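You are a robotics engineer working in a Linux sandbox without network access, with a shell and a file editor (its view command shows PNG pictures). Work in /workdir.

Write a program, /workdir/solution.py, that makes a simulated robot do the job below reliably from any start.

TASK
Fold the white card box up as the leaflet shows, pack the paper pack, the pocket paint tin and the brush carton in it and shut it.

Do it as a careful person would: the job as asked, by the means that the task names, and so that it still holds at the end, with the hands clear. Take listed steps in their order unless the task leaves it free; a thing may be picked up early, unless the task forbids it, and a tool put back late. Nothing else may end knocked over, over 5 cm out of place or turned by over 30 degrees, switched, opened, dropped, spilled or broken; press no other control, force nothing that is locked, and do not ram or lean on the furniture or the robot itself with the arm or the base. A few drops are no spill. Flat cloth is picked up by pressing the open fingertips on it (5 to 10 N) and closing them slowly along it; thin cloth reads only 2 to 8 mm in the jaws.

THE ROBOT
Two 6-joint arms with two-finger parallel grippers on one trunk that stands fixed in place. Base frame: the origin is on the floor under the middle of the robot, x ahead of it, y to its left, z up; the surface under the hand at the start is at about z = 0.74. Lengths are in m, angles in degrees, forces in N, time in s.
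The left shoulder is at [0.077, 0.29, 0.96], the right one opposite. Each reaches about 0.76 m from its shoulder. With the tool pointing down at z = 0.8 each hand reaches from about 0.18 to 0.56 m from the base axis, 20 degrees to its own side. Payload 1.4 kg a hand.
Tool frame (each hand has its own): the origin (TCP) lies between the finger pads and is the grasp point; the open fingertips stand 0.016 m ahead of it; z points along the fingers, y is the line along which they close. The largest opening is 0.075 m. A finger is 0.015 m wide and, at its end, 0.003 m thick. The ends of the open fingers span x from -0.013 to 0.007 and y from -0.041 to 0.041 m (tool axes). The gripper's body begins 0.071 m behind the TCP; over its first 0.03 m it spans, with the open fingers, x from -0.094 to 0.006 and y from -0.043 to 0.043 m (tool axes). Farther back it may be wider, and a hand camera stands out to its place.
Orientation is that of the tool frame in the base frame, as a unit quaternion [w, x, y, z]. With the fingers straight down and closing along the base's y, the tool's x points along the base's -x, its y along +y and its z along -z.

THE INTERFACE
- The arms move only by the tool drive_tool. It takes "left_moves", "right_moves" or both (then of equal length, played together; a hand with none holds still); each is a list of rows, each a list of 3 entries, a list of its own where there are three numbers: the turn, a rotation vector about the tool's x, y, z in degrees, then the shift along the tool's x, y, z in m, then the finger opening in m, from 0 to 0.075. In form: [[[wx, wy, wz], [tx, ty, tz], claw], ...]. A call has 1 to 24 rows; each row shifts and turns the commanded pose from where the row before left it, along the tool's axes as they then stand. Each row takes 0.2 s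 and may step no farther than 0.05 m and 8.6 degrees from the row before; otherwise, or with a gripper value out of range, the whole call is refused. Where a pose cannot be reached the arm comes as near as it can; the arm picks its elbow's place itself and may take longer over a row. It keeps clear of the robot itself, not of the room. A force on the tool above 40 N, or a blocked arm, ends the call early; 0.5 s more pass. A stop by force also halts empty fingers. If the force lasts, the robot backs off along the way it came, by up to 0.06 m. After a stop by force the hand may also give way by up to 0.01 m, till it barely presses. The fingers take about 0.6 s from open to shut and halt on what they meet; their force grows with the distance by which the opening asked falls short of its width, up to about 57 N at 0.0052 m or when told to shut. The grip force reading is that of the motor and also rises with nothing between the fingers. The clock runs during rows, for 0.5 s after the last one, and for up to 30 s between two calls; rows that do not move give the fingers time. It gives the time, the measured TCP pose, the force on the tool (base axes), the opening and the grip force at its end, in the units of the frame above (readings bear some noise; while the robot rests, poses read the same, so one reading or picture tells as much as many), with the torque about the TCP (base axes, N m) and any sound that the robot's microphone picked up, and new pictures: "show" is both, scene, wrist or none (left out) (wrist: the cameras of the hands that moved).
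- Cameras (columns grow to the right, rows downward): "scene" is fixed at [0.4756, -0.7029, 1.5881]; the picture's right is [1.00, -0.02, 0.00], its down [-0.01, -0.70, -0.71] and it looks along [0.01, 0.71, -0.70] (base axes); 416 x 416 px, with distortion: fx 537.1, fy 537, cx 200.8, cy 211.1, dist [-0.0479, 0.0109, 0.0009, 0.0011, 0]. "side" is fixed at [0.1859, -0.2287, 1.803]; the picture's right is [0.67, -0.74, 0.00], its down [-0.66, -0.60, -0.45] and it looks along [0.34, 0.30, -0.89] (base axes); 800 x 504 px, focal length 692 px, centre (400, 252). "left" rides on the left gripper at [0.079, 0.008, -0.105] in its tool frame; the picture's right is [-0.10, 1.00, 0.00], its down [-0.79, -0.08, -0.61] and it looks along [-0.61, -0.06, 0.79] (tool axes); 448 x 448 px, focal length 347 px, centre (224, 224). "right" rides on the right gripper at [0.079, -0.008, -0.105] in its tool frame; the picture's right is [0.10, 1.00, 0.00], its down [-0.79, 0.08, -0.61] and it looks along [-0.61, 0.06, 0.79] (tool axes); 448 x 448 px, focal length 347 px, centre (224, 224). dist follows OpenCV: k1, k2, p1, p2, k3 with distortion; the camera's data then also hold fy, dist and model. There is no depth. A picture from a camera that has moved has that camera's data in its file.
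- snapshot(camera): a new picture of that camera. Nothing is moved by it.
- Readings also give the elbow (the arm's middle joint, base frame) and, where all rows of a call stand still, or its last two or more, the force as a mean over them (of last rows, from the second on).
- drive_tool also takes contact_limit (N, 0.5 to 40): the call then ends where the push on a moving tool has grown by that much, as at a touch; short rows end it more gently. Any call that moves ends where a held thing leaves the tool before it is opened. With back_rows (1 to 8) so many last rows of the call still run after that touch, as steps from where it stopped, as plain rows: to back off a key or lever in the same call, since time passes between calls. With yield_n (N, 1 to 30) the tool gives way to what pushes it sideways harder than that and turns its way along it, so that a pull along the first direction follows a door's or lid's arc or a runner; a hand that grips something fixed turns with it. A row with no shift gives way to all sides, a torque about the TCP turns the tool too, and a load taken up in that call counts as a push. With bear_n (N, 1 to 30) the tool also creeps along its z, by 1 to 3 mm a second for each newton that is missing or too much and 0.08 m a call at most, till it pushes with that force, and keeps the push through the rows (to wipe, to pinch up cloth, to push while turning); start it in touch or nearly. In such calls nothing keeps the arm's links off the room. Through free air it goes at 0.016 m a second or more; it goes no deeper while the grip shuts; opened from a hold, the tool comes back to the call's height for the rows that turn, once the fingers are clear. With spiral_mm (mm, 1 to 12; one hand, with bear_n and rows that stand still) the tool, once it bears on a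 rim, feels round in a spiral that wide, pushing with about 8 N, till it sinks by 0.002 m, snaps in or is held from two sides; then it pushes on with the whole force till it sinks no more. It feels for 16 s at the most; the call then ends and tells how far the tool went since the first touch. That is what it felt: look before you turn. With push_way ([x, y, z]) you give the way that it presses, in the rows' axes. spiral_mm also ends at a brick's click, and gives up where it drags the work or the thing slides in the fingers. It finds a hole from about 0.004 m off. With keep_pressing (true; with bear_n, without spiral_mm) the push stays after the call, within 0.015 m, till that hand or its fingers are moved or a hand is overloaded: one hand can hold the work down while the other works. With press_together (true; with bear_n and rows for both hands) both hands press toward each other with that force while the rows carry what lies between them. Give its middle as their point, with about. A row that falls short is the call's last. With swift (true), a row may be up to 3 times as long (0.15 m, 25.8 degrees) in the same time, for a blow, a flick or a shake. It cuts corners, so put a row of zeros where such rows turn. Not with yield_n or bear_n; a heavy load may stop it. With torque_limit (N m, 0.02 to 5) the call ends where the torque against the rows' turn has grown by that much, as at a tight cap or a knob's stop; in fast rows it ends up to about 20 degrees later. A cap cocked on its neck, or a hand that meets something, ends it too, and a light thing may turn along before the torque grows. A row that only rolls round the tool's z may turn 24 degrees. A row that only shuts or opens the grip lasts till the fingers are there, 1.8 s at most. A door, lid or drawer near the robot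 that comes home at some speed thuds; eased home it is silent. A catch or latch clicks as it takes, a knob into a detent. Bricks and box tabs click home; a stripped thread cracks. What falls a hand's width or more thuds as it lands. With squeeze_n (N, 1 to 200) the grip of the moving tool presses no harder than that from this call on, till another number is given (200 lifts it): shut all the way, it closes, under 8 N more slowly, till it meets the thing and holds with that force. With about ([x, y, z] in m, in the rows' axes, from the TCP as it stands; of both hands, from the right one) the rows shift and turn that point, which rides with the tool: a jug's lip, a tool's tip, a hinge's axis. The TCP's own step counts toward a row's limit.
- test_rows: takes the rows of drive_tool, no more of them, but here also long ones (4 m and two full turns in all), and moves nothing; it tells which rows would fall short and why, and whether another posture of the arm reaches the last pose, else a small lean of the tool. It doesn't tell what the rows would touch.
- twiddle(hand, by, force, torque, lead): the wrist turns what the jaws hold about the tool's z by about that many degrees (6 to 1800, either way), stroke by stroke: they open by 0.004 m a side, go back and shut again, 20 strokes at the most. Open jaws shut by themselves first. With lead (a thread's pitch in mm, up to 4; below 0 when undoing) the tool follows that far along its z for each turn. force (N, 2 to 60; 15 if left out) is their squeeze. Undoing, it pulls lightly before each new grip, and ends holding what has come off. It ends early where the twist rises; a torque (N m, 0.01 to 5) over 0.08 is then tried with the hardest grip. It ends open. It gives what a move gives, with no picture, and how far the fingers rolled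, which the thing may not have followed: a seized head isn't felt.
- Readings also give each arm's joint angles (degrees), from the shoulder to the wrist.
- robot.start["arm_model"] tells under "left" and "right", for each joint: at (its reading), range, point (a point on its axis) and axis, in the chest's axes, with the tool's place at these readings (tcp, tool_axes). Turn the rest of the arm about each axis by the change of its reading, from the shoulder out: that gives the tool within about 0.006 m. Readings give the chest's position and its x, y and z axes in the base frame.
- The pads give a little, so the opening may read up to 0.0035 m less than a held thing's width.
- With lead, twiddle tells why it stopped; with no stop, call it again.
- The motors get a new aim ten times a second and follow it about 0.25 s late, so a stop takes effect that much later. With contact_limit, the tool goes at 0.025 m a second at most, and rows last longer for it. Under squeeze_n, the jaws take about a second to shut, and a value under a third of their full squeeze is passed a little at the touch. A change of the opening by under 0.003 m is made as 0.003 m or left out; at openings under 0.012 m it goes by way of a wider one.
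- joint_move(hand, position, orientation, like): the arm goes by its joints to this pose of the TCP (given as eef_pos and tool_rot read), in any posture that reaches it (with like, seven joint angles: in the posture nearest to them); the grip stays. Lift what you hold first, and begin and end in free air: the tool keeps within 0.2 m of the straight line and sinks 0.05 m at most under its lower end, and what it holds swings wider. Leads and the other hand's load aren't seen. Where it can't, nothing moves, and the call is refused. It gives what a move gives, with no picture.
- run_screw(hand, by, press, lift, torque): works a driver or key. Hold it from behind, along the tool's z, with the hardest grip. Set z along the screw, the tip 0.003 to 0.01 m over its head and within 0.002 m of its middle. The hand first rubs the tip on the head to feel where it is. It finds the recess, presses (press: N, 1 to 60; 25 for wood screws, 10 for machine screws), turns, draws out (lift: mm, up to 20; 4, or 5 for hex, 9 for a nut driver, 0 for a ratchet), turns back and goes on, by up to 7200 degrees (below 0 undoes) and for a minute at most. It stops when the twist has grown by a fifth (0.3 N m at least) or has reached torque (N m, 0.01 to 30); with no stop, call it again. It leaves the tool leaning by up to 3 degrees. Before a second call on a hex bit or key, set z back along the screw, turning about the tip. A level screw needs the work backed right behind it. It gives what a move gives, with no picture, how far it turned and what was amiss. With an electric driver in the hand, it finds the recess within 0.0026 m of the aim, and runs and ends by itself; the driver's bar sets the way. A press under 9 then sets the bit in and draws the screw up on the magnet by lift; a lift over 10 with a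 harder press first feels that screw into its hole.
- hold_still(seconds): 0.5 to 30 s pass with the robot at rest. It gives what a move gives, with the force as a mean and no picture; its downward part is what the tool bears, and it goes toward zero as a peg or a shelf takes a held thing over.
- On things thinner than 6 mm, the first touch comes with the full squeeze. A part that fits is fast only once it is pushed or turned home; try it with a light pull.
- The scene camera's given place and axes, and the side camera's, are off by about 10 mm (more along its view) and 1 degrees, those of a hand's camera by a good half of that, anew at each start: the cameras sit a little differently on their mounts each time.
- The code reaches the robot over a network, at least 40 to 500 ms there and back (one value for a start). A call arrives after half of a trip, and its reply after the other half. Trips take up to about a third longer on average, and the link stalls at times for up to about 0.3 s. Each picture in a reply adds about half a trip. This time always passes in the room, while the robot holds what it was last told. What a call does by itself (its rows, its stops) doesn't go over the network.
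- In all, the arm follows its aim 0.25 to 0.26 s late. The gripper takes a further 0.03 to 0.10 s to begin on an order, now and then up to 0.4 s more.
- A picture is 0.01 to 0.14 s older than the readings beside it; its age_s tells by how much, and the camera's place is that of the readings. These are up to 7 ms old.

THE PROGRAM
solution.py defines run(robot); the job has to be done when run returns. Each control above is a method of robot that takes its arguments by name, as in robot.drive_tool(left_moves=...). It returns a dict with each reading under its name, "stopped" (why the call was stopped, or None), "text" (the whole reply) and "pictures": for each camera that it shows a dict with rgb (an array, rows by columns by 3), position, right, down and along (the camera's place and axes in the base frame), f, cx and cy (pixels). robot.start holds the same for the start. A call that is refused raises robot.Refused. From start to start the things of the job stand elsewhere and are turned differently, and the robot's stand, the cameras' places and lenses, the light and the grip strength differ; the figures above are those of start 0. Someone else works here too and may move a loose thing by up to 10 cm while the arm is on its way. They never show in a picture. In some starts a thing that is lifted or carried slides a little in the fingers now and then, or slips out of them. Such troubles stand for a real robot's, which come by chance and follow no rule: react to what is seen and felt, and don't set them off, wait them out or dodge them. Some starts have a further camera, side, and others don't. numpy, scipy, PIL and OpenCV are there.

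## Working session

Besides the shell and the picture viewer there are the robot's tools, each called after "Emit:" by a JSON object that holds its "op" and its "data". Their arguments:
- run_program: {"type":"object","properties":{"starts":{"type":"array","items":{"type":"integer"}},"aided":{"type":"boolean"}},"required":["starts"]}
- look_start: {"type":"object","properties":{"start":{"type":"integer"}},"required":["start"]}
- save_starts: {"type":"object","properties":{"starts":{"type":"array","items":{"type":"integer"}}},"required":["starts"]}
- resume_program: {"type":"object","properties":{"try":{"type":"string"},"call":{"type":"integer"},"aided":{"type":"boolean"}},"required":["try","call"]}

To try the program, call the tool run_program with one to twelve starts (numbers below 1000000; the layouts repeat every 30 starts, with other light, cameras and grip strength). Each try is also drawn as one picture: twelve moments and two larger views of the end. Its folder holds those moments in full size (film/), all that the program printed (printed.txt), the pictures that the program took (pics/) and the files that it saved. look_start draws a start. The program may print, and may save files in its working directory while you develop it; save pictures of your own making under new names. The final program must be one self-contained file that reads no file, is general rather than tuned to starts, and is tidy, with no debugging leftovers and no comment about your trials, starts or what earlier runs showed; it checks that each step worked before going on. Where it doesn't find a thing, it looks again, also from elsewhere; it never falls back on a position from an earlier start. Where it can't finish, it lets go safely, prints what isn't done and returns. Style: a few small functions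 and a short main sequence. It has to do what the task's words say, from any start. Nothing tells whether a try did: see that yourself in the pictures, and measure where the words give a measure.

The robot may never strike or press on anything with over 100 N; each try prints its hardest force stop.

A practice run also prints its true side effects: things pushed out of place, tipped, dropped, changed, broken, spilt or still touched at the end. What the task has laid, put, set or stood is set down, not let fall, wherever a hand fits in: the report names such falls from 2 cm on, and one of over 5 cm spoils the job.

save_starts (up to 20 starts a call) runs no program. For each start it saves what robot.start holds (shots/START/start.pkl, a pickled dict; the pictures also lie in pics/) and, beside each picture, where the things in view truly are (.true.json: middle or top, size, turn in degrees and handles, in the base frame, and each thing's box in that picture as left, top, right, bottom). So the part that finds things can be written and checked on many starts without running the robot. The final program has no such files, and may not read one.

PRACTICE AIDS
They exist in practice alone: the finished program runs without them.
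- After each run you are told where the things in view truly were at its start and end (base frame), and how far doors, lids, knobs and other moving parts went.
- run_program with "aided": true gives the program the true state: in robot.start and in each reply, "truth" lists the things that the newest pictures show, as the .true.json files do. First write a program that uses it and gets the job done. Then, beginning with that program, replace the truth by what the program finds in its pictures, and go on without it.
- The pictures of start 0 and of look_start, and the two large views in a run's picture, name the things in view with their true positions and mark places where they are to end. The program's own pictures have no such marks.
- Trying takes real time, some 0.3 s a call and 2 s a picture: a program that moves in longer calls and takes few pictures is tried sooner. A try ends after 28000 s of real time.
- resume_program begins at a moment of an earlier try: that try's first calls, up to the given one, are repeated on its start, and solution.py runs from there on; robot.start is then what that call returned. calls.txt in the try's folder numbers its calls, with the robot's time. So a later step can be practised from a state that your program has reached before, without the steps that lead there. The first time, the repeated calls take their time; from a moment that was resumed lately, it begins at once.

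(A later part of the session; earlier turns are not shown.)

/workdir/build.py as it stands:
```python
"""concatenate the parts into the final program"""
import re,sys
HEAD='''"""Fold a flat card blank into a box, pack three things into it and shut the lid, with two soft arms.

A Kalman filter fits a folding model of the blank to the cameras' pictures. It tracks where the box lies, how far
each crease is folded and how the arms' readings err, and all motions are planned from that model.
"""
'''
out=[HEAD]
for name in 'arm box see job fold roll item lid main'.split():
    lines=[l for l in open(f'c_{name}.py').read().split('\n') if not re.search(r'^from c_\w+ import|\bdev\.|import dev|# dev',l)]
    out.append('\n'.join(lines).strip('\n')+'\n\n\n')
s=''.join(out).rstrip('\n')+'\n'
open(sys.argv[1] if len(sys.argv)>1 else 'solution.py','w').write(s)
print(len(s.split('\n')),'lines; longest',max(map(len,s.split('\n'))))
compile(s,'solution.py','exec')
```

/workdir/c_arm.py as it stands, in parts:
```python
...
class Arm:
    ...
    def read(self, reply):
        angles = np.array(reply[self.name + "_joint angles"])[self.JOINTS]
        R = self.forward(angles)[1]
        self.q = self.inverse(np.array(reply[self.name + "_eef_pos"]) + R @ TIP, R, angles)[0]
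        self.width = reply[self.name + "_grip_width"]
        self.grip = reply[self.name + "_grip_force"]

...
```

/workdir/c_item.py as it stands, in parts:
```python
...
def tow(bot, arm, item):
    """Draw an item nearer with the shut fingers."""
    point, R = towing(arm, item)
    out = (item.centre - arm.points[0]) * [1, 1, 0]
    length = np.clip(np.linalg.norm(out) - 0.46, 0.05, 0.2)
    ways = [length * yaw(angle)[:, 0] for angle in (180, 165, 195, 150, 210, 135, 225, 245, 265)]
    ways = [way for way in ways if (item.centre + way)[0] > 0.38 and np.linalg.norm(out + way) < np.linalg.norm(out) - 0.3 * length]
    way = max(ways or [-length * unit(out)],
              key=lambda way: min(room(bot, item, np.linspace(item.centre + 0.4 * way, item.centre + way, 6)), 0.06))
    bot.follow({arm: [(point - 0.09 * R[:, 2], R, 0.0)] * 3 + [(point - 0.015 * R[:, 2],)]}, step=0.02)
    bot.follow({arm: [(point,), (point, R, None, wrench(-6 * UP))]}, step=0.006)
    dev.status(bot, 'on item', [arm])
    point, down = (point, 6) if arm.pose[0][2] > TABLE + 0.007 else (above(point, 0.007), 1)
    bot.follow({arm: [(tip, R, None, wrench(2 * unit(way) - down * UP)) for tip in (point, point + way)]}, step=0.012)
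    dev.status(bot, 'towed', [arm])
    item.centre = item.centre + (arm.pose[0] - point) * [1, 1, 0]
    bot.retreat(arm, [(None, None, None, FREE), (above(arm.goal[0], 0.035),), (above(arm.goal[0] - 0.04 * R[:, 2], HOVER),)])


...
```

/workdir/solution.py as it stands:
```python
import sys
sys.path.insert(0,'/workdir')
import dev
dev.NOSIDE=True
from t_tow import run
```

Emit:
{"op": "run_program", "data": {"starts": [73,85,89,69,53,68,54,88], "aided": true}}

```text
start 73: the program ran to its end; ended at 241 s after 108 calls; force stops 0; side effects: none; picture: runs/115_start73/film.png
truly, at the start (base frame, m): white card box middle [0.427, 0.237, 0.741], turned -1.0 degrees; paper pack middle [0.522, -0.031, 0.748], turned 60.0 degrees; white card box inside top [0.427, 0.239, 0.743], turned -1.0 degrees; pocket paint tin middle [0.375, -0.078, 0.749], turned -45.0 degrees; brush carton middle [0.656, -0.03, 0.748], turned 82.0 degrees; white card box left side middle [0.315, 0.238, 0.741], turned to 0.0 degrees (shut 90.0, open 0.0); white card box left back ear middle [0.316, 0.34, 0.741], turned to 0.0 degrees (shut 90.0, open 0.0); white card box back wall middle [0.428, 0.339, 0.741], turned to -0.0 degrees (shut 90.0, open 0.0); white card box left front ear middle [0.314, 0.136, 0.741], turned to -0.0 degrees (shut 90.0, open 0.0); white card box front wall middle [0.426, 0.136, 0.741], turned to -0.0 degrees (shut 90.0, open 0.0); white card box left lid wing middle [0.328, 0.44, 0.741], turned to 0.0 degrees (shut 90.0, open 0.0); white card box wall top middle [0.425, 0.107, 0.741], turned to -0.0 degrees (shut 90.0, open 0.0); white card box lid middle [0.429, 0.436, 0.741], turned to 0.0 degrees (shut 90.0, open 0.0); white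 card box right side middle [0.538, 0.236, 0.741], turned to 0.0 degrees (shut 90.0, open 0.0); white card box right back ear middle [0.539, 0.337, 0.741], turned to 0.0 degrees (shut 90.0, open 0.0); white card box inner wall middle [0.425, 0.079, 0.741], turned to -0.0 degrees (shut 90.0, open 0.0)
truly, at the end (base frame, m): white card box middle [0.412, 0.27, 0.742], turned 0.0 degrees; paper pack middle [0.504, -0.138, 0.748], turned 0.0 degrees; white card box inside top [0.412, 0.271, 0.743], turned 0.0 degrees; pocket paint tin middle [0.375, -0.078, 0.749], turned -45.0 degrees; brush carton middle [0.492, -0.032, 0.748], turned 76.0 degrees; white card box left lid wing middle [0.312, 0.471, 0.742], turned to 0.0 degrees (shut 90.0, open 0.0); white card box left back ear middle [0.309, 0.371, 0.76], turned to 0.0 degrees (shut 90.0, open 0.0); white card box left side middle [0.308, 0.27, 0.76], turned to 47.2 degrees (shut 90.0, open 0.0); white card box lid middle [0.413, 0.468, 0.742], turned to 0.0 degrees (shut 90.0, open 0.0); white card box lid flap middle [0.413, 0.56, 0.742], turned to -0.0 degrees (shut 90.0, open 0.0); white card box back wall middle [0.412, 0.371, 0.742], turned to -0.0 degrees (shut 90.0, open 0.0); white card box left front ear middle [0.308, 0.168, 0.76], turned to -0.0 degrees (shut 90.0, open 0.0); white card box right lid wing middle [0.514, 0.471, 0.742], turned to 0.3 degrees (shut 90.0, open 0.0); brass thumb nut middle [0.369, 0.75, 0.746], turned -90.0 degrees; white card box right back ear middle [0.524, 0.37, 0.742], turned to 0.0 degrees (shut 90.0, open 0.0); white card box front wall middle [0.411, 0.168, 0.742], turned to 0.0 degrees (shut 90.0, open 0.0)
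truly, parts that move: white card box left side turns from 90 (shut) to 0 (open) degrees: 0 at the start, 0 to 85.3 on the way, 47.2 at the end; white card box left back ear turns from 90 (shut) to 0 (open) degrees: 0 at the start, 0 to 0 on the way, 0 at the end; white card box back wall turns from 90 (shut) to 0 (open) degrees: -0 at the start, -0.1 to 0.3 on the way, -0 at the end; white card box left front ear turns from 90 (shut) to 0 (open) degrees: -0 at the start, -0 to -0 on the way, -0 at the end; white card box front wall turns from 90 (shut) to 0 (open) degrees: -0 at the start, -0 to 0.1 on the way, 0 at the end; white card box left lid wing turns from 90 (shut) to 0 (open) degrees: 0 at the start, 0 to 0 on the way, 0 at the end; white card box wall top turns from 90 (shut) to 0 (open) degrees: -0 at the start, -0 to -0 on the way, -0 at the end; white card box lid turns from 90 (shut) to 0 (open) degrees: 0 at the start, -0.1 to 0 on the way, 0 at the end

start 85: the program ran to its end; ended at 171 s after 87 calls; force stops 0; side effects: none; picture: runs/115_start85/film.png
truly, at the start (base frame, m): white card box middle [0.542, 0.153, 0.741], turned 38.0 degrees; paper pack middle [0.565, -0.253, 0.748], turned -2.0 degrees; white card box inside top [0.541, 0.155, 0.743], turned 38.0 degrees; pocket paint tin middle [0.426, -0.149, 0.749], turned 88.0 degrees; brush carton middle [0.58, -0.134, 0.748], turned 121.0 degrees; white card box left back ear middle [0.392, 0.163, 0.741], turned to 0.0 degrees (shut 90.0, open 0.0); white card box left lid wing middle [0.338, 0.248, 0.741], turned to 0.0 degrees (shut 90.0, open 0.0); white card box left side middle [0.455, 0.084, 0.741], turned to 0.0 degrees (shut 90.0, open 0.0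); white card box back wall middle [0.479, 0.233, 0.741], turned to -0.0 degrees (shut 90.0, open 0.0); white card box lid middle [0.419, 0.309, 0.741], turned to -0.0 degrees (shut 90.0, open 0.0); white card box left front ear middle [0.519, 0.004, 0.741], turned to -0.0 degrees (shut 90.0, open 0.0); white card box lid flap middle [0.362, 0.381, 0.741], turned to 0.0 degrees (shut 90.0, open 0.0); white card box front wall middle [0.606, 0.074, 0.741], turned to -0.0 degrees (shut 90.0, open 0.0); white card box right lid wing middle [0.496, 0.374, 0.741], turned to 0.0 degrees (shut 90.0, open 0.0); white card box right back ear middle [0.567, 0.302, 0.741], turned to 0.0 degrees (shut 90.0, open 0.0); white card box wall top middle [0.623, 0.051, 0.741], turned to -0.0 degrees (shut 90.0, open 0.0)
truly, at the end (base frame, m): white card box middle [0.422, 0.196, 0.742], turned 2.0 degrees; paper pack middle [0.565, -0.253, 0.748], turned -2.0 degrees; white card box inside top [0.422, 0.197, 0.743], turned 2.0 degrees; pocket paint tin middle [0.426, -0.149, 0.749], turned 88.0 degrees; brush carton middle [0.523, -0.129, 0.748], turned 122.0 degrees; white card box left lid wing middle [0.315, 0.394, 0.742], turned to 0.0 degrees (shut 90.0, open 0.0); white card box left back ear middle [0.316, 0.294, 0.76], turned to 0.0 degrees (shut 90.0, open 0.0); white card box lid flap middle [0.414, 0.486, 0.741], turned to 0.0 degrees (shut 90.0, open 0.0); white card box lid middle [0.417, 0.394, 0.742], turned to 0.0 degrees (shut 90.0, open 0.0); brass thumb nut middle [0.419, 0.6, 0.746], turned -90.0 degrees; white card box back wall middle [0.419, 0.297, 0.742], turned to -0.0 degrees (shut 90.0, open 0.0); brass thumb nut middle [0.419, 0.66, 0.746], turned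 -90.0 degrees; white card box left side middle [0.319, 0.193, 0.76], turned to 47.4 degrees (shut 90.0, open 0.0); white card box right lid wing middle [0.517, 0.4, 0.742], turned to 0.3 degrees (shut 90.0, open 0.0); white page block middle [0.584, 0.566, 0.801], turned 0.0 degrees; white card box right back ear middle [0.531, 0.3, 0.742], turned to 0.0 degrees (shut 90.0, open 0.0)
truly, parts that move: white card box left back ear turns from 90 (shut) to 0 (open) degrees: 0 at the start, 0 to 0 on the way, 0 at the end; white card box left lid wing turns from 90 (shut) to 0 (open) degrees: 0 at the start, 0 to 0 on the way, 0 at the end; white card box left side turns from 90 (shut) to 0 (open) degrees: 0 at the start, 0 to 84.1 on the way, 47.4 at the end; white card box back wall turns from 90 (shut) to 0 (open) degrees: -0 at the start, -0 to 0.1 on the way, -0 at the end; white card box lid turns from 90 (shut) to 0 (open) degrees: -0 at the start, -0 to -0 on the way, 0 at the end; white card box left front ear turns from 90 (shut) to 0 (open) degrees: -0 at the start, -0 to -0 on the way, -0 at the end; white card box lid flap turns from 90 (shut) to 0 (open) degrees: 0 at the start, 0 to 0 on the way, 0 at the end; white card box front wall turns from 90 (shut) to 0 (open) degrees: -0 at the start, -0 to 0.1 on the way, 0 at the end

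start 89: the program ran to its end; ended at 237 s after 95 calls; force stops 0; side effects: none; picture: runs/115_start89/film.png
truly, at the start (base frame, m): white card box middle [0.401, 0.172, 0.741], turned 13.0 degrees; paper pack middle [0.446, -0.106, 0.748], turned 167.0 degrees; white card box inside top [0.401, 0.174, 0.743], turned 13.0 degrees; pocket paint tin middle [0.3, -0.116, 0.749], turned -1.0 degrees; brush carton middle [0.646, -0.085, 0.748], turned -82.0 degrees; white card box left side middle [0.292, 0.147, 0.741], turned to 0.0 degrees (shut 90.0, open 0.0); white card box left back ear middle [0.27, 0.246, 0.741], turned to 0.0 degrees (shut 90.0, open 0.0); white card box left front ear middle [0.315, 0.047, 0.741], turned to -0.0 degrees (shut 90.0, open 0.0); white card box back wall middle [0.378, 0.272, 0.741], turned to -0.0 degrees (shut 90.0, open 0.0); white card box front wall middle [0.424, 0.073, 0.741], turned to -0.0 degrees (shut 90.0, open 0.0); white card box wall top middle [0.43, 0.046, 0.741], turned to -0.0 degrees (shut 90.0, open 0.0); white card box left lid wing middle [0.257, 0.346, 0.741], turned to 0.0 degrees (shut 90.0, open 0.0); white card box inner wall middle [0.437, 0.018, 0.741], turned to -0.0 degrees (shut 90.0, open 0.0); white card box lid middle [0.356, 0.366, 0.741], turned to 0.0 degrees (shut 90.0, open 0.0); white card box right side middle [0.51, 0.198, 0.741], turned to 0.0 degrees (shut 90.0, open 0.0); white card box right back ear middle [0.487, 0.296, 0.741], turned to 0.0 degrees (shut 90.0, open 0.0)
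truly, at the end (base frame, m): white card box middle [0.41, 0.202, 0.742], turned 1.0 degrees; paper pack middle [0.446, -0.106, 0.748], turned 167.0 degrees; white card box inside top [0.41, 0.204, 0.743], turned 1.0 degrees; pocket paint tin middle [0.3, -0.116, 0.749], turned -1.0 degrees; brush carton middle [0.534, -0.189, 0.748], turned -89.0 degrees; white card box left lid wing middle [0.305, 0.402, 0.742], turned to 0.0 degrees (shut 90.0, open 0.0); white card box left back ear middle [0.305, 0.302, 0.76], turned to 0.0 degrees (shut 90.0, open 0.0); white card box lid flap middle [0.405, 0.493, 0.742], turned to 0.0 degrees (shut 90.0, open 0.0); white card box lid middle [0.406, 0.401, 0.741], turned to 0.1 degrees (shut 90.0, open 0.0); white card box back wall middle [0.408, 0.304, 0.742], turned to -0.2 degrees (shut 90.0, open 0.0); white card box left side middle [0.306, 0.201, 0.76], turned to 48.3 degrees (shut 90.0, open 0.0); brass thumb nut middle [0.319, 0.75, 0.746], turned -90.0 degrees; white card box right lid wing middle [0.507, 0.406, 0.742], turned to 0.2 degrees (shut 90.0, open 0.0); white page block middle [0.484, 0.716, 0.801], turned 0.0 degrees; brass thumb nut middle [0.319, 0.81, 0.746], turned -90.0 degrees; white card box right back ear middle [0.519, 0.306, 0.742], turned to 0.1 degrees (shut 90.0, open 0.0)
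truly, parts that move: white card box left side turns from 90 (shut) to 0 (open) degrees: 0 at the start, 0 to 86.1 on the way, 48.3 at the end; white card box left back ear turns from 90 (shut) to 0 (open) degrees: 0 at the start, 0 to 0 on the way, 0 at the end; white card box left front ear turns from 90 (shut) to 0 (open) degrees: -0 at the start, -0 to -0 on the way, 0 at the end; white card box back wall turns from 90 (shut) to 0 (open) degrees: -0 at the start, -0.4 to 0.1 on the way, -0.2 at the end; white card box front wall turns from 90 (shut) to 0 (open) degrees: -0 at the start, -0 to 0.3 on the way, 0.2 at the end; white card box wall top turns from 90 (shut) to 0 (open) degrees: -0 at the start, -0 to -0 on the way, -0 at the end; white card box left lid wing turns from 90 (shut) to 0 (open) degrees: 0 at the start, 0 to 0 on the way, 0 at the end; white card box inner wall turns from 90 (shut) to 0 (open) degrees: -0 at the start, -0 to -0 on the way, -0 at the end

start 69: the program ran to its end; ended at 251 s after 109 calls; force stops 0; side effects: none; picture: runs/115_start69/film.png
truly, at the start (base frame, m): white card box middle [0.425, 0.239, 0.741], turned 24.0 degrees; paper pack middle [0.473, -0.033, 0.748], turned -101.0 degrees; white card box inside top [0.424, 0.241, 0.743], turned 24.0 degrees; pocket paint tin middle [0.459, -0.133, 0.749], turned -178.0 degrees; brush carton middle [0.588, -0.001, 0.748], turned 91.0 degrees; white card box left side middle [0.323, 0.193, 0.741], turned to 0.0 degrees (shut 90.0, open 0.0); white card box left front ear middle [0.365, 0.1, 0.741], turned to -0.0 degrees (shut 90.0, open 0.0); white card box left back ear middle [0.282, 0.286, 0.741], turned to 0.0 degrees (shut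 90.0, open 0.0); white card box inner wall middle [0.49, 0.095, 0.741], turned to 0.0 degrees (shut 90.0, open 0.0); white card box front wall middle [0.467, 0.146, 0.741], turned to -0.0 degrees (shut 90.0, open 0.0); white card box back wall middle [0.384, 0.332, 0.741], turned to -0.0 degrees (shut 90.0, open 0.0); white card box wall top middle [0.478, 0.12, 0.741], turned to -0.0 degrees (shut 90.0, open 0.0); white card box left lid wing middle [0.251, 0.381, 0.741], turned to 0.0 degrees (shut 90.0, open 0.0); white card box lid middle [0.344, 0.42, 0.741], turned to 0.0 degrees (shut 90.0, open 0.0); white card box right side middle [0.527, 0.285, 0.741], turned to -0.0 degrees (shut 90.0, open 0.0); white card box right front ear middle [0.569, 0.191, 0.741], turned to -0.0 degrees (shut 90.0, open 0.0)
truly, at the end (base frame, m): white card box middle [0.405, 0.272, 0.742], turned 2.0 degrees; paper pack middle [0.51, -0.289, 0.748], turned -179.0 degrees; white card box inside top [0.405, 0.273, 0.743], turned 2.0 degrees; pocket paint tin middle [0.459, -0.133, 0.749], turned -178.0 degrees; brush carton middle [0.407, -0.211, 0.748], turned 1.0 degrees; white card box left lid wing middle [0.296, 0.469, 0.742], turned to 0.0 degrees (shut 90.0, open 0.0); white card box left back ear middle [0.298, 0.369, 0.76], turned to 0.0 degrees (shut 90.0, open 0.0); white card box lid middle [0.397, 0.47, 0.741], turned to 0.0 degrees (shut 90.0, open 0.0); white card box lid flap middle [0.394, 0.562, 0.741], turned to -0.0 degrees (shut 90.0, open 0.0); white card box left side middle [0.301, 0.268, 0.76], turned to 47.4 degrees (shut 90.0, open 0.0); white card box back wall middle [0.401, 0.373, 0.742], turned to -0.1 degrees (shut 90.0, open 0.0); brass thumb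 nut middle [0.319, 0.75, 0.746], turned -90.0 degrees; white card box right lid wing middle [0.498, 0.476, 0.742], turned to 0.2 degrees (shut 90.0, open 0.0); white card box left front ear middle [0.305, 0.165, 0.76], turned to -0.0 degrees (shut 90.0, open 0.0); white card box right back ear middle [0.512, 0.377, 0.742], turned to 0.0 degrees (shut 90.0, open 0.0); white page block middle [0.484, 0.716, 0.801], turned 0.0 degrees
truly, parts that move: white card box left side turns from 90 (shut) to 0 (open) degrees: 0 at the start, 0 to 84.4 on the way, 47.4 at the end; white card box left front ear turns from 90 (shut) to 0 (open) degrees: -0 at the start, -0 to -0 on the way, -0 at the end; white card box left back ear turns from 90 (shut) to 0 (open) degrees: 0 at the start, 0 to 0 on the way, 0 at the end; white card box inner wall turns from 90 (shut) to 0 (open) degrees: 0 at the start, 0 to 0 on the way, -0 at the end; white card box front wall turns from 90 (shut) to 0 (open) degrees: -0 at the start, -0 to 0.3 on the way, 0.1 at the end; white card box back wall turns from 90 (shut) to 0 (open) degrees: -0 at the start, -0.2 to 0.1 on the way, -0.1 at the end; white card box wall top turns from 90 (shut) to 0 (open) degrees: -0 at the start, -0 to -0 on the way, -0 at the end; white card box left lid wing turns from 90 (shut) to 0 (open) degrees: 0 at the start, 0 to 0 on the way, 0 at the end

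start 53: the program ran to its end; ended at 212 s after 99 calls; force stops 0; side effects: none; picture: runs/115_start53/film.png
truly, at the start (base frame, m): white card box middle [0.468, 0.126, 0.741], turned -13.0 degrees; paper pack middle [0.417, -0.144, 0.748], turned -81.0 degrees; white card box inside top [0.468, 0.127, 0.743], turned -13.0 degrees; pocket paint tin middle [0.304, -0.169, 0.749], turned -117.0 degrees; brush carton middle [0.553, -0.114, 0.748], turned -78.0 degrees; white card box left front ear middle [0.336, 0.051, 0.741], turned to -0.0 degrees (shut 90.0, open 0.0); white card box left side middle [0.359, 0.151, 0.741], turned to 0.0 degrees (shut 90.0, open 0.0); white card box front wall middle [0.445, 0.027, 0.741], turned to -0.0 degrees (shut 90.0, open 0.0); white card box left back ear middle [0.382, 0.249, 0.741], turned to 0.0 degrees (shut 90.0, open 0.0); white card box wall top middle [0.439, -0.001, 0.741], turned to -0.0 degrees (shut 90.0, open 0.0); white card box inner wall middle [0.432, -0.028, 0.741], turned to -0.0 degrees (shut 90.0, open 0.0); white card box back wall middle [0.491, 0.225, 0.741], turned to -0.0 degrees (shut 90.0, open 0.0); white card box left lid wing middle [0.415, 0.345, 0.741], turned to 0.0 degrees (shut 90.0, open 0.0); white card box right front ear middle [0.554, 0.001, 0.741], turned to -0.0 degrees (shut 90.0, open 0.0); white card box right side middle [0.577, 0.1, 0.741], turned to 0.0 degrees (shut 90.0, open 0.0); white card box lid middle [0.513, 0.319, 0.741], turned to 0.0 degrees (shut 90.0, open 0.0)
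truly, at the end (base frame, m): white card box middle [0.396, 0.193, 0.742], turned 0.0 degrees; paper pack middle [0.417, -0.144, 0.748], turned -81.0 degrees; white card box inside top [0.396, 0.195, 0.743], turned 0.0 degrees; pocket paint tin middle [0.304, -0.169, 0.749], turned -117.0 degrees; brush carton middle [0.515, -0.07, 0.748], turned -78.0 degrees; white card box left lid wing middle [0.296, 0.394, 0.742], turned to 0.0 degrees (shut 90.0, open 0.0); white card box left back ear middle [0.294, 0.294, 0.76], turned to 0.0 degrees (shut 90.0, open 0.0); white card box lid flap middle [0.397, 0.483, 0.742], turned to -0.0 degrees (shut 90.0, open 0.0); brass thumb nut middle [0.319, 0.65, 0.746], turned -90.0 degrees; white card box lid middle [0.397, 0.391, 0.742], turned to 0.0 degrees (shut 90.0, open 0.0); brass thumb nut middle [0.319, 0.71, 0.746], turned -90.0 degrees; white page block middle [0.484, 0.616, 0.801], turned 0.0 degrees; white card box back wall middle [0.397, 0.295, 0.742], turned to -0.0 degrees (shut 90.0, open 0.0); white card box left side middle [0.293, 0.193, 0.761], turned to 49.1 degrees (shut 90.0, open 0.0); blue divider middle [0.49, 0.661, 0.801], turned 0.0 degrees; white card box right lid wing middle [0.498, 0.394, 0.742], turned to 0.3 degrees (shut 90.0, open 0.0)
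truly, parts that move: white card box left front ear turns from 90 (shut) to 0 (open) degrees: -0 at the start, -0 to -0 on the way, -0 at the end; white card box left side turns from 90 (shut) to 0 (open) degrees: 0 at the start, 0 to 87.8 on the way, 49.1 at the end; white card box front wall turns from 90 (shut) to 0 (open) degrees: -0 at the start, -0 to 0.1 on the way, 0 at the end; white card box left back ear turns from 90 (shut) to 0 (open) degrees: 0 at the start, 0 to 0 on the way, 0 at the end; white card box wall top turns from 90 (shut) to 0 (open) degrees: -0 at the start, -0 to -0 on the way, -0 at the end; white card box inner wall turns from 90 (shut) to 0 (open) degrees: -0 at the start, -0 to -0 on the way, -0 at the end; white card box back wall turns from 90 (shut) to 0 (open) degrees: -0 at the start, -0 to 0.2 on the way, -0 at the end; white card box left lid wing turns from 90 (shut) to 0 (open) degrees: 0 at the start, 0 to 0 on the way, 0 at the end

start 68: the program ran to its end; ended at 294 s after 113 calls; force stops 0; side effects: none; picture: runs/115_start68/film.png
truly, at the start (base frame, m): white card box middle [0.443, 0.182, 0.741], turned 10.0 degrees; paper pack middle [0.426, -0.094, 0.748], turned -82.0 degrees; white card box inside top [0.442, 0.183, 0.743], turned 10.0 degrees; pocket paint tin middle [0.323, -0.041, 0.749], turned -122.0 degrees; brush carton middle [0.584, -0.065, 0.748], turned 116.0 degrees; white card box left side middle [0.333, 0.162, 0.741], turned to 0.0 degrees (shut 90.0, open 0.0); white card box left back ear middle [0.315, 0.262, 0.741], turned to 0.0 degrees (shut 90.0, open 0.0); white card box left front ear middle [0.351, 0.061, 0.741], turned to -0.0 degrees (shut 90.0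, open 0.0); white card box inner wall middle [0.47, 0.026, 0.741], turned to 0.0 degrees (shut 90.0, open 0.0); white card box back wall middle [0.425, 0.282, 0.741], turned to -0.0 degrees (shut 90.0, open 0.0); white card box left lid wing middle [0.308, 0.362, 0.741], turned to 0.0 degrees (shut 90.0, open 0.0); white card box wall top middle [0.465, 0.053, 0.741], turned to -0.0 degrees (shut 90.0, open 0.0); white card box front wall middle [0.46, 0.081, 0.741], turned to -0.0 degrees (shut 90.0, open 0.0); white card box lid middle [0.408, 0.377, 0.741], turned to 0.0 degrees (shut 90.0, open 0.0); white card box right side middle [0.553, 0.201, 0.741], turned to 0.0 degrees (shut 90.0, open 0.0); white card box right back ear middle [0.535, 0.301, 0.741], turned to 0.0 degrees (shut 90.0, open 0.0)
truly, at the end (base frame, m): white card box middle [0.418, 0.211, 0.742], turned 1.0 degrees; paper pack middle [0.426, -0.094, 0.748], turned -82.0 degrees; white card box inside top [0.418, 0.212, 0.743], turned 1.0 degrees; pocket paint tin middle [0.505, -0.223, 0.749], turned 179.0 degrees; brush carton middle [0.506, -0.132, 0.752], turned 112.0 degrees; white card box left lid wing middle [0.314, 0.411, 0.742], turned to 0.1 degrees (shut 90.0, open 0.0); white card box left back ear middle [0.314, 0.31, 0.761], turned to 0.0 degrees (shut 90.0, open 0.0); white card box lid flap middle [0.414, 0.501, 0.742], turned to 0.0 degrees (shut 90.0, open 0.0); white card box lid middle [0.415, 0.409, 0.741], turned to 0.0 degrees (shut 90.0, open 0.0); white card box back wall middle [0.417, 0.312, 0.742], turned to -0.0 degrees (shut 90.0, open 0.0); white card box left side middle [0.315, 0.209, 0.761], turned to 49.5 degrees (shut 90.0, open 0.0); brass thumb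 nut middle [0.319, 0.75, 0.746], turned -90.0 degrees; white card box right lid wing middle [0.516, 0.413, 0.742], turned to 0.3 degrees (shut 90.0, open 0.0); white page block middle [0.484, 0.716, 0.801], turned 0.0 degrees; white card box right back ear middle [0.528, 0.313, 0.742], turned to 0.1 degrees (shut 90.0, open 0.0); brass thumb nut middle [0.319, 0.81, 0.746], turned -90.0 degrees
truly, parts that move: white card box left side turns from 90 (shut) to 0 (open) degrees: 0 at the start, 0 to 88.2 on the way, 49.5 at the end; white card box left back ear turns from 90 (shut) to 0 (open) degrees: 0 at the start, 0 to 0 on the way, 0 at the end; white card box left front ear turns from 90 (shut) to 0 (open) degrees: -0 at the start, -0 to -0 on the way, -0 at the end; white card box inner wall turns from 90 (shut) to 0 (open) degrees: 0 at the start, 0 to 0 on the way, -0 at the end; white card box back wall turns from 90 (shut) to 0 (open) degrees: -0 at the start, -0.2 to -0 on the way, -0 at the end; white card box left lid wing turns from 90 (shut) to 0 (open) degrees: 0 at the start, 0 to 0.1 on the way, 0.1 at the end; white card box wall top turns from 90 (shut) to 0 (open) degrees: -0 at the start, -0 to -0 on the way, -0 at the end; white card box front wall turns from 90 (shut) to 0 (open) degrees: -0 at the start, -0 to 0.1 on the way, 0 at the end

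start 54: the program ran to its end; ended at 176 s after 88 calls; force stops 0; side effects: none; picture: runs/115_start54/film.png
truly, at the start (base frame, m): white card box middle [0.546, 0.135, 0.741], turned 18.0 degrees; paper pack middle [0.465, -0.123, 0.748], turned 62.0 degrees; white card box inside top [0.545, 0.137, 0.743], turned 18.0 degrees; pocket paint tin middle [0.41, -0.244, 0.749], turned 6.0 degrees; brush carton middle [0.727, -0.155, 0.748], turned -144.0 degrees; white card box left back ear middle [0.408, 0.197, 0.741], turned to 0.0 degrees (shut 90.0, open 0.0); white card box left side middle [0.439, 0.101, 0.741], turned to 0.0 degrees (shut 90.0, open 0.0); white card box left lid wing middle [0.388, 0.296, 0.741], turned to 0.0 degrees (shut 90.0, open 0.0); white card box left front ear middle [0.471, 0.003, 0.741], turned to -0.0 degrees (shut 90.0, open 0.0); white card box back wall middle [0.514, 0.232, 0.741], turned to -0.0 degrees (shut 90.0, open 0.0); white card box lid middle [0.485, 0.324, 0.741], turned to 0.0 degrees (shut 90.0, open 0.0); white card box front wall middle [0.577, 0.038, 0.741], turned to -0.0 degrees (shut 90.0, open 0.0); white card box wall top middle [0.586, 0.011, 0.741], turned to -0.0 degrees (shut 90.0, open 0.0); white card box lid flap middle [0.457, 0.411, 0.741], turned to 0.0 degrees (shut 90.0, open 0.0); white card box inner wall middle [0.594, -0.015, 0.741], turned to -0.0 degrees (shut 90.0, open 0.0); white card box right back ear middle [0.621, 0.266, 0.741], turned to 0.0 degrees (shut 90.0, open 0.0)
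truly, at the end (base frame, m): white card box middle [0.432, 0.189, 0.742], turned 0.0 degrees; paper pack middle [0.465, -0.123, 0.748], turned 62.0 degrees; white card box inside top [0.432, 0.191, 0.743], turned 0.0 degrees; pocket paint tin middle [0.41, -0.244, 0.749], turned 6.0 degrees; brush carton middle [0.546, -0.195, 0.748], turned -149.0 degrees; white card box left lid wing middle [0.331, 0.391, 0.742], turned to 0.2 degrees (shut 90.0, open 0.0); white card box left back ear middle [0.328, 0.291, 0.759], turned to 0.0 degrees (shut 90.0, open 0.0); white card box lid flap middle [0.433, 0.48, 0.742], turned to 0.0 degrees (shut 90.0, open 0.0); white card box lid middle [0.432, 0.388, 0.741], turned to 0.0 degrees (shut 90.0, open 0.0); brass thumb nut middle [0.419, 0.65, 0.746], turned -90.0 degrees; white card box back wall middle [0.432, 0.291, 0.742], turned to -0.0 degrees (shut 90.0, open 0.0); white card box left side middle [0.328, 0.19, 0.759], turned to 45.4 degrees (shut 90.0, open 0.0); brass thumb nut middle [0.419, 0.71, 0.746], turned -90.0 degrees; white card box right lid wing middle [0.533, 0.391, 0.742], turned to 0.1 degrees (shut 90.0, open 0.0); white page block middle [0.584, 0.616, 0.801], turned 0.0 degrees; white card box right back ear middle [0.543, 0.29, 0.742], turned to 0.0 degrees (shut 90.0, open 0.0)
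truly, parts that move: white card box left back ear turns from 90 (shut) to 0 (open) degrees: 0 at the start, 0 to 0 on the way, 0 at the end; white card box left side turns from 90 (shut) to 0 (open) degrees: 0 at the start, 0 to 82.2 on the way, 45.4 at the end; white card box left lid wing turns from 90 (shut) to 0 (open) degrees: 0 at the start, 0 to 0.2 on the way, 0.2 at the end; white card box left front ear turns from 90 (shut) to 0 (open) degrees: -0 at the start, -0 to -0 on the way, -0 at the end; white card box back wall turns from 90 (shut) to 0 (open) degrees: -0 at the start, -0 to -0 on the way, -0 at the end; white card box lid turns from 90 (shut) to 0 (open) degrees: 0 at the start, 0 to 0 on the way, 0 at the end; white card box front wall turns from 90 (shut) to 0 (open) degrees: -0 at the start, -0 to 0.3 on the way, -0 at the end; white card box wall top turns from 90 (shut) to 0 (open) degrees: -0 at the start, -0 to -0 on the way, 0 at the end

start 88: the program ran to its end; ended at 185 s after 92 calls; force stops 0; side effects: none; picture: runs/115_start88/film.png
truly, at the start (base frame, m): white card box middle [0.457, 0.154, 0.741], turned 5.0 degrees; paper pack middle [0.413, -0.107, 0.748], turned -107.0 degrees; white card box inside top [0.457, 0.155, 0.743], turned 5.0 degrees; pocket paint tin middle [0.316, -0.038, 0.749], turned -77.0 degrees; brush carton middle [0.527, -0.089, 0.748], turned -153.0 degrees; white card box left side middle [0.346, 0.144, 0.741], turned to 0.0 degrees (shut 90.0, open 0.0); white card box left front ear middle [0.355, 0.042, 0.741], turned to -0.0 degrees (shut 90.0, open 0.0); white card box left back ear middle [0.337, 0.244, 0.741], turned to 0.0 degrees (shut 90.0, open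 0.0); white card box front wall middle [0.466, 0.052, 0.741], turned to -0.0 degrees (shut 90.0, open 0.0); white card box wall top middle [0.469, 0.024, 0.741], turned to -0.0 degrees (shut 90.0, open 0.0); white card box inner wall middle [0.471, -0.004, 0.741], turned to -0.0 degrees (shut 90.0, open 0.0); white card box back wall middle [0.448, 0.255, 0.741], turned to -0.0 degrees (shut 90.0, open 0.0); white card box left lid wing middle [0.338, 0.345, 0.741], turned to 0.0 degrees (shut 90.0, open 0.0); white card box right side middle [0.568, 0.164, 0.741], turned to 0.0 degrees (shut 90.0, open 0.0); white card box right front ear middle [0.577, 0.062, 0.741], turned to -0.0 degrees (shut 90.0, open 0.0); white card box lid middle [0.439, 0.351, 0.741], turned to 0.0 degrees (shut 90.0, open 0.0)
truly, at the end (base frame, m): white card box middle [0.408, 0.203, 0.742], turned 1.0 degrees; paper pack middle [0.413, -0.107, 0.748], turned -107.0 degrees; white card box inside top [0.408, 0.205, 0.743], turned 1.0 degrees; pocket paint tin middle [0.503, -0.208, 0.749], turned -180.0 degrees; brush carton middle [0.527, -0.089, 0.748], turned -153.0 degrees; white card box left lid wing middle [0.302, 0.402, 0.742], turned to 0.0 degrees (shut 90.0, open 0.0); white card box left back ear middle [0.302, 0.302, 0.76], turned to 0.0 degrees (shut 90.0, open 0.0); white card box lid flap middle [0.401, 0.493, 0.741], turned to 0.0 degrees (shut 90.0, open 0.0); white card box lid middle [0.403, 0.401, 0.741], turned to 0.1 degrees (shut 90.0, open 0.0); white card box back wall middle [0.406, 0.305, 0.742], turned to -0.2 degrees (shut 90.0, open 0.0); white card box left side middle [0.305, 0.201, 0.76], turned to 48.5 degrees (shut 90.0, open 0.0); brass thumb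 nut middle [0.319, 0.75, 0.746], turned -90.0 degrees; white card box right lid wing middle [0.504, 0.407, 0.742], turned to 0.2 degrees (shut 90.0, open 0.0); white page block middle [0.484, 0.716, 0.801], turned 0.0 degrees; brass thumb nut middle [0.319, 0.81, 0.746], turned -90.0 degrees; white card box right back ear middle [0.517, 0.307, 0.742], turned to 0.0 degrees (shut 90.0, open 0.0)
truly, parts that move: white card box left side turns from 90 (shut) to 0 (open) degrees: 0 at the start, 0 to 87.3 on the way, 48.5 at the end; white card box left front ear turns from 90 (shut) to 0 (open) degrees: -0 at the start, -0 to -0 on the way, -0 at the end; white card box left back ear turns from 90 (shut) to 0 (open) degrees: 0 at the start, 0 to 0 on the way, 0 at the end; white card box front wall turns from 90 (shut) to 0 (open) degrees: -0 at the start, -0 to 0.5 on the way, 0.3 at the end; white card box wall top turns from 90 (shut) to 0 (open) degrees: -0 at the start, -0 to -0 on the way, -0 at the end; white card box inner wall turns from 90 (shut) to 0 (open) degrees: -0 at the start, -0 to -0 on the way, -0 at the end; white card box back wall turns from 90 (shut) to 0 (open) degrees: -0 at the start, -0.9 to -0 on the way, -0.2 at the end; white card box left lid wing turns from 90 (shut) to 0 (open) degrees: 0 at the start, 0 to 0 on the way, 0 at the end
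```

```bash
cd /workdir && for d in runs/115_start*; do echo "## $d"; grep "Trouble\|edge\|STOP\|!" $d/log.txt | cut -c1-120; grep -B1 -A2 "on item" $d/log.txt | grep -v "^--" | cut -c1-80; done | head -150
```

```text
## runs/115_start53
   edge 0.25 [408. 197.  -1.]
86 brush carton found 558 -118 102 score 1.67 | -5 4 0 z8 t0
88 on item r(165,-305,11)F(1,1,-7)g0 L=49 | -8 5 0 t0
89 towed r(119,-258,13)F(-1,2,-7)g0  | -8 5 0 t0
93 brush carton found 520 -76 102 score 1.37 | -5 6 0 z8 t0
## runs/115_start54
   edge 0.31800000000000006 [408. 197.  -1.]
76 brush carton found 722 -132 36 score 1.65 | 5 -23 0 z8 t0
78 on item r(281,-351,14)F(1,1,-8)g0 L=45 | 10 -8 -1 t0
79 towed r(88,-400,15)F(-5,-2,-0)g0  | 10 -8 -1 t0
82 brush carton found 538 -184 33 score 1.63 | 8 -11 -2 z8 t0
## runs/115_start68
   edge 0.25 [408. 197.  -1.]
92 brush carton found 578 -56 117 score 1.68 | 6 -9 -1 z8 t0
94 on item r(177,-267,15)F(0,1,-7)g0  | 7 -2 -0 t0
95 towed r(89,-343,10)F(-2,-3,-0)g0  | 7 -2 -0 t0
98 brush carton found 499 -128 111 score 1.26 | 7 -4 1 z12 t90
## runs/115_start69
   edge 0.25 [408. 197.  -1.]
81 brush carton found 584 -8 90 score 1.63 | 4 7 1 z8 t0
83 on item r(181,-281,10)F(3,3,-10)g0  | -3 7 1 t0
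84 towed r(46,-283,13)F(-1,2,-8)g0  | -3 7 1 t0
87 brush carton found 459 -16 87 score 1.35 | 3 12 -1 z8 t0
## runs/115_start73
   edge 0.29000000000000004 [408. 197.  -1.]
96 brush carton found 650 -34 84 score 1.55 | 6 4 -2 z8 t0
98 on item r(253,-310,13)F(1,1,-8)g0  | 1 1 -0 t0
99 towed r(65,-311,15)F(-1,1,-8)g0  | 1 1 -0 t0
102 brush carton found 489 -31 78 score 1.54 | 3 -1 -2 z8 t0
## runs/115_start85
   edge 0.3340000000000001 [416. 197.  -1.]
75 brush carton found 590 -116 123 score 1.67 | -10 -18 -2 z8 t0
77 on item r(167,-314,16)F(0,1,-6)g0 L=47 | -3 -8 -1 t0
78 towed r(89,-259,1)F(-1,3,-4)g0  | -3 -8 -1 t0
81 brush carton found 529 -117 123 score 1.63 | -6 -12 -1 z8 t0
## runs/115_start88
   edge 0.30200000000000005 [408. 197.  -1.]
## runs/115_start89
   edge 0.25 [408. 197.  -1.]
82 brush carton found 646 -72 99 score 1.50 | -0 -13 -1 z8 t0
84 on item r(248,-283,12)F(4,2,-11)g0 L=48 | -2 -4 -0 t0
85 towed r(120,-398,13)F(-3,-3,-2)g0  | -2 -4 -0 t0
89 brush carton found 539 -188 93 score 1.36 | -5 -1 -2 z8 t0
```

```bash
cd /workdir && sed -i 's/point, down = (point, 6) if/point, down = (point, 8) if/' c_item.py && python3 build.py && (python3 -m pyflakes solution.py 2>&1 | head); python3 - <<'E'
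import ast,re,collections
s=open('solution.py').read();t=ast.parse(s)
words=collections.Counter(re.findall(r'\w+',s))
for n in ast.walk(t):
    if isinstance(n,(ast.FunctionDef,ast.ClassDef)):
        if words[n.name]<2: print('unused',n.name)
        if isinstance(n,ast.FunctionDef):
            st={x.id for x in ast.walk(n) if isinstance(x,ast.Name) and isinstance(x.ctx,ast.Store)}|{a.arg for a in n.args.args}
            ld={x.id for x in ast.walk(n) if isinstance(x,ast.Name) and isinstance(x.ctx,ast.Load)}
            if st-ld-{'_','self'}: print(n.name,st-ld)
            if n.end_lineno-n.lineno>28: print('long',n.name,n.end_lineno-n.lineno)
for n in t.body:
    if isinstance(n,ast.Assign):
        for x in ast.walk(n.targets[0]):
            if isinstance(x,ast.Name) and words[x.id]<2: print('unused',x.id)
print([ (i+1,len(l)) for i,l in enumerate(s.split('\n')) if len(l)>132])
E
grep -n "dev\|print(\|open(\|truth" solution.py; cp solution.py sol_116.py
```

```text
1836 lines; longest 132
python3.13: No module named pyflakes
unused __getitem__
[]
1818:            print("Trouble:", trouble)
1833:            print("Not done:", ", ".join(name for name, *_ in steps[done:]))
1835:    print("The box is folded, packed and shut.")
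```

Emit:
{"op": "run_program", "data": {"starts": [210,211,212,213,214,215,216,217,218,219,220,221]}}

```text
start 210: the program ran to its end; ended at 1361 s after 638 calls; force stops 0; side effects: none; picture: runs/116_start210/film.png
truly, at the start (base frame, m): white card box middle [0.475, 0.132, 0.741], turned 18.0 degrees; paper pack middle [0.602, -0.117, 0.748], turned 167.0 degrees; white card box inside top [0.474, 0.134, 0.743], turned 18.0 degrees; pocket paint tin middle [0.498, -0.129, 0.749], turned -110.0 degrees; brush carton middle [0.69, -0.189, 0.748], turned 177.0 degrees; white card box left back ear middle [0.337, 0.193, 0.741], turned to 0.0 degrees (shut 90.0, open 0.0); white card box left side middle [0.368, 0.097, 0.741], turned to 0.0 degrees (shut 90.0, open 0.0); white card box back wall middle [0.443, 0.229, 0.741], turned to -0.0 degrees (shut 90.0, open 0.0); white card box left lid wing middle [0.316, 0.292, 0.741], turned to 0.0 degrees (shut 90.0, open 0.0); white card box lid middle [0.413, 0.32, 0.741], turned to -0.0 degrees (shut 90.0, open 0.0); white card box left front ear middle [0.401, 0.0, 0.741], turned to -0.0 degrees (shut 90.0, open 0.0); white card box front wall middle [0.506, 0.035, 0.741], turned to -0.0 degrees (shut 90.0, open 0.0); white card box right back ear middle [0.549, 0.263, 0.741], turned to 0.0 degrees (shut 90.0, open 0.0); white card box right side middle [0.581, 0.167, 0.741], turned to -0.0 degrees (shut 90.0, open 0.0); white card box wall top middle [0.515, 0.008, 0.741], turned to -0.0 degrees (shut 90.0, open 0.0); white card box lid flap middle [0.384, 0.408, 0.741], turned to 0.0 degrees (shut 90.0, open 0.0)
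truly, at the end (base frame, m): white card box middle [0.414, 0.143, 0.741], turned 0.0 degrees; white card box inside top [0.414, 0.145, 0.743], turned 0.0 degrees; pocket paint tin middle [0.39, 0.117, 0.752], turned 180.0 degrees; brush carton middle [0.464, 0.141, 0.751], turned 90.0 degrees; white card box left back ear middle [0.356, 0.217, 0.767], turned to 89.6 degrees (shut 90.0, open 0.0); white card box back wall middle [0.415, 0.22, 0.767], turned to 90.0 degrees (shut 90.0, open 0.0); brass thumb nut middle [0.419, 0.7, 0.746], turned -90.0 degrees; white card box left lid wing middle [0.332, 0.147, 0.769], turned to 87.9 degrees (shut 90.0, open 0.0); white card box left side middle [0.328, 0.144, 0.767], turned to 89.5 degrees (shut 90.0, open 0.0); white card box right back ear middle [0.474, 0.215, 0.767], turned to 91.5 degrees (shut 90.0, open 0.0); brass thumb nut middle [0.419, 0.76, 0.746], turned -90.0 degrees; white card box lid middle [0.414, 0.148, 0.788], turned to 92.6 degrees (shut 90.0, open 0.0)
truly, parts that move: white card box left back ear turns from 90 (shut) to 0 (open) degrees: 0 at the start, -6.6 to 160.4 on the way, 89.6 at the end; white card box left side turns from 90 (shut) to 0 (open) degrees: 0 at the start, 0 to 137.7 on the way, 89.5 at the end; white card box back wall turns from 90 (shut) to 0 (open) degrees: -0 at the start, -1.4 to 90.5 on the way, 90 at the end; white card box left lid wing turns from 90 (shut) to 0 (open) degrees: 0 at the start, 0 to 149.5 on the way, 87.9 at the end; white card box lid turns from 90 (shut) to 0 (open) degrees: -0 at the start, -0.7 to 92.6 on the way, 92.6 at the end; white card box left front ear turns from 90 (shut) to 0 (open) degrees: -0 at the start, -6.6 to 154.8 on the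 way, 89.6 at the end; white card box front wall turns from 90 (shut) to 0 (open) degrees: -0 at the start, -0.6 to 91 on the way, 89.5 at the end; white card box right back ear turns from 90 (shut) to 0 (open) degrees: 0 at the start, -12.2 to 165.3 on the way, 91.5 at the end
The box is folded, packed and shut.

start 211: the program ran to its end; ended at 1403 s after 590 calls; force stops 0; side effects: none; picture: runs/116_start211/film.png
truly, at the start (base frame, m): white card box middle [0.436, 0.172, 0.741], turned 2.0 degrees; paper pack middle [0.46, -0.147, 0.748], turned -83.0 degrees; white card box inside top [0.436, 0.174, 0.743], turned 2.0 degrees; pocket paint tin middle [0.348, -0.155, 0.749], turned -93.0 degrees; brush carton middle [0.58, -0.144, 0.748], turned 17.0 degrees; white card box left side middle [0.325, 0.169, 0.741], turned to 0.0 degrees (shut 90.0, open 0.0); white card box left front ear middle [0.328, 0.066, 0.741], turned to -0.0 degrees (shut 90.0, open 0.0); white card box front wall middle [0.439, 0.07, 0.741], turned to -0.0 degrees (shut 90.0, open 0.0); white card box left back ear middle [0.322, 0.27, 0.741], turned to 0.0 degrees (shut 90.0, open 0.0); white card box wall top middle [0.44, 0.042, 0.741], turned to -0.0 degrees (shut 90.0, open 0.0); white card box inner wall middle [0.441, 0.014, 0.741], turned to -0.0 degrees (shut 90.0, open 0.0); white card box back wall middle [0.433, 0.274, 0.741], turned to -0.0 degrees (shut 90.0, open 0.0); white card box right side middle [0.548, 0.176, 0.741], turned to 0.0 degrees (shut 90.0, open 0.0); white card box right front ear middle [0.551, 0.073, 0.741], turned to -0.0 degrees (shut 90.0, open 0.0); white card box left lid wing middle [0.329, 0.37, 0.741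], turned to 0.0 degrees (shut 90.0, open 0.0); white card box lid middle [0.43, 0.37, 0.741], turned to 0.0 degrees (shut 90.0, open 0.0)
truly, at the end (base frame, m): white card box middle [0.41, 0.142, 0.741], turned -2.0 degrees; paper pack middle [0.387, 0.178, 0.751], turned 180.0 degrees; white card box inside top [0.41, 0.144, 0.743], turned -2.0 degrees; pocket paint tin middle [0.386, 0.117, 0.752], turned 180.0 degrees; brush carton middle [0.459, 0.139, 0.751], turned -93.0 degrees; brass thumb nut middle [0.319, 0.7, 0.746], turned -90.0 degrees; white card box left back ear middle [0.354, 0.217, 0.767], turned to 91.0 degrees (shut 90.0, open 0.0); brass thumb nut middle [0.319, 0.76, 0.746], turned -90.0 degrees; white page block middle [0.484, 0.666, 0.801], turned 0.0 degrees; white card box back wall middle [0.412, 0.22, 0.767], turned to 87.8 degrees (shut 90.0, open 0.0); blue divider middle [0.49, 0.711, 0.801], turned 0.0 degrees; white card box left lid wing middle [0.327, 0.149, 0.77], turned to 87.9 degrees (shut 90.0, open 0.0); white card box left side middle [0.323, 0.145, 0.767], turned to 89.6 degrees (shut 90.0, open 0.0); slotted block middle [0.484, 0.71, 0.753], turned -90.0 degrees; brown page block middle [0.484, 0.754, 0.801], turned 0.0 degrees; white card box lid middle [0.41, 0.149, 0.79], turned to 93.7 degrees (shut 90.0, open 0.0)
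truly, parts that move: white card box left side turns from 90 (shut) to 0 (open) degrees: 0 at the start, 0 to 137.2 on the way, 89.6 at the end; white card box left front ear turns from 90 (shut) to 0 (open) degrees: -0 at the start, -5.5 to 154.1 on the way, 89.6 at the end; white card box front wall turns from 90 (shut) to 0 (open) degrees: -0 at the start, -1 to 90.8 on the way, 89.5 at the end; white card box left back ear turns from 90 (shut) to 0 (open) degrees: 0 at the start, -5.5 to 159.7 on the way, 91 at the end; white card box wall top turns from 90 (shut) to 0 (open) degrees: -0 at the start, -0.1 to 85.7 on the way, 79.6 at the end; white card box inner wall turns from 90 (shut) to 0 (open) degrees: -0 at the start, -0 to 123.4 on the way, 99.5 at the end; white card box back wall turns from 90 (shut) to 0 (open) degrees: -0 at the start, -1.1 to 90.5 on the way, 87.8 at the end; white card box right side turns from 90 (shut) to 0 (open) degrees: 0 at the start, 0 to 141.1 on the way, 89.7 at the end
Trouble: the front wall was missed
The box is folded, packed and shut.

start 212: the program ran to its end; ended at 1435 s after 717 calls; force stops 0; side effects: none; picture: runs/116_start212/film.png
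truly, at the start (base frame, m): white card box middle [0.55, 0.295, 0.741], turned 35.0 degrees; paper pack middle [0.544, -0.012, 0.748], turned -94.0 degrees; white card box inside top [0.549, 0.296, 0.743], turned 35.0 degrees; pocket paint tin middle [0.433, 0.028, 0.749], turned 117.0 degrees; brush carton middle [0.703, -0.062, 0.748], turned 9.0 degrees; white card box left back ear middle [0.4, 0.314, 0.741], turned to 0.0 degrees (shut 90.0, open 0.0); white card box left lid wing middle [0.352, 0.402, 0.741], turned to 0.0 degrees (shut 90.0, open 0.0); white card box back wall middle [0.492, 0.378, 0.741], turned to -0.0 degrees (shut 90.0, open 0.0); white card box lid middle [0.437, 0.458, 0.741], turned to -0.0 degrees (shut 90.0, open 0.0); white card box left side middle [0.458, 0.231, 0.741], turned to 0.0 degrees (shut 90.0, open 0.0); white card box lid flap middle [0.384, 0.533, 0.741], turned to 0.0 degrees (shut 90.0, open 0.0); white card box right lid wing middle [0.518, 0.518, 0.741], turned to 0.0 degrees (shut 90.0, open 0.0); white card box right back ear middle [0.583, 0.441, 0.741], turned to 0.0 degrees (shut 90.0, open 0.0); white card box left front ear middle [0.516, 0.147, 0.741], turned to -0.0 degrees (shut 90.0, open 0.0); white card box front wall middle [0.608, 0.211, 0.741], turned to -0.0 degrees (shut 90.0, open 0.0); white card box right side middle [0.641, 0.358, 0.741], turned to 0.0 degrees (shut 90.0, open 0.0)
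truly, at the end (base frame, m): white card box middle [0.412, 0.143, 0.741], turned -2.0 degrees; paper pack middle [0.39, 0.181, 0.751], turned 177.0 degrees; pocket paint tin middle [0.387, 0.12, 0.752], turned -2.0 degrees; brush carton middle [0.462, 0.148, 0.751], turned -92.0 degrees; white card box left back ear middle [0.356, 0.218, 0.767], turned to 89.8 degrees (shut 90.0, open 0.0); white card box back wall middle [0.414, 0.22, 0.767], turned to 87.5 degrees (shut 90.0, open 0.0); white card box left lid wing middle [0.33, 0.149, 0.772], turned to 87.9 degrees (shut 90.0, open 0.0); white card box left side middle [0.325, 0.145, 0.767], turned to 89.5 degrees (shut 90.0, open 0.0); white card box lid middle [0.412, 0.15, 0.791], turned to 92.6 degrees (shut 90.0, open 0.0); white card box right back ear middle [0.473, 0.214, 0.767], turned to 89.9 degrees (shut 90.0, open 0.0)
truly, parts that move: white card box left back ear turns from 90 (shut) to 0 (open) degrees: 0 at the start, -5.1 to 160.4 on the way, 89.8 at the end; white card box left lid wing turns from 90 (shut) to 0 (open) degrees: 0 at the start, 0 to 149.9 on the way, 87.9 at the end; white card box back wall turns from 90 (shut) to 0 (open) degrees: -0 at the start, -1.4 to 90.5 on the way, 87.5 at the end; white card box lid turns from 90 (shut) to 0 (open) degrees: -0 at the start, -0.8 to 92.9 on the way, 92.6 at the end; white card box left side turns from 90 (shut) to 0 (open) degrees: 0 at the start, 0 to 137 on the way, 89.5 at the end; white card box lid flap turns from 90 (shut) to 0 (open) degrees: 0 at the start, 0 to 114.3 on the way, 87.1 at the end; white card box right lid wing turns from 90 (shut) to 0 (open) degrees: 0 at the start, 0 to 160.5 on the way, 89.5 at the end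; white card box right back ear turns from 90 (shut) to 0 (open) degrees: 0 at the start, -12.3 to 164.1 on the way, 89.9 at the end
The box is folded, packed and shut.

start 213: the program ran to its end; ended at 1318 s after 637 calls; force stops 0; side effects: none; picture: runs/116_start213/film.png
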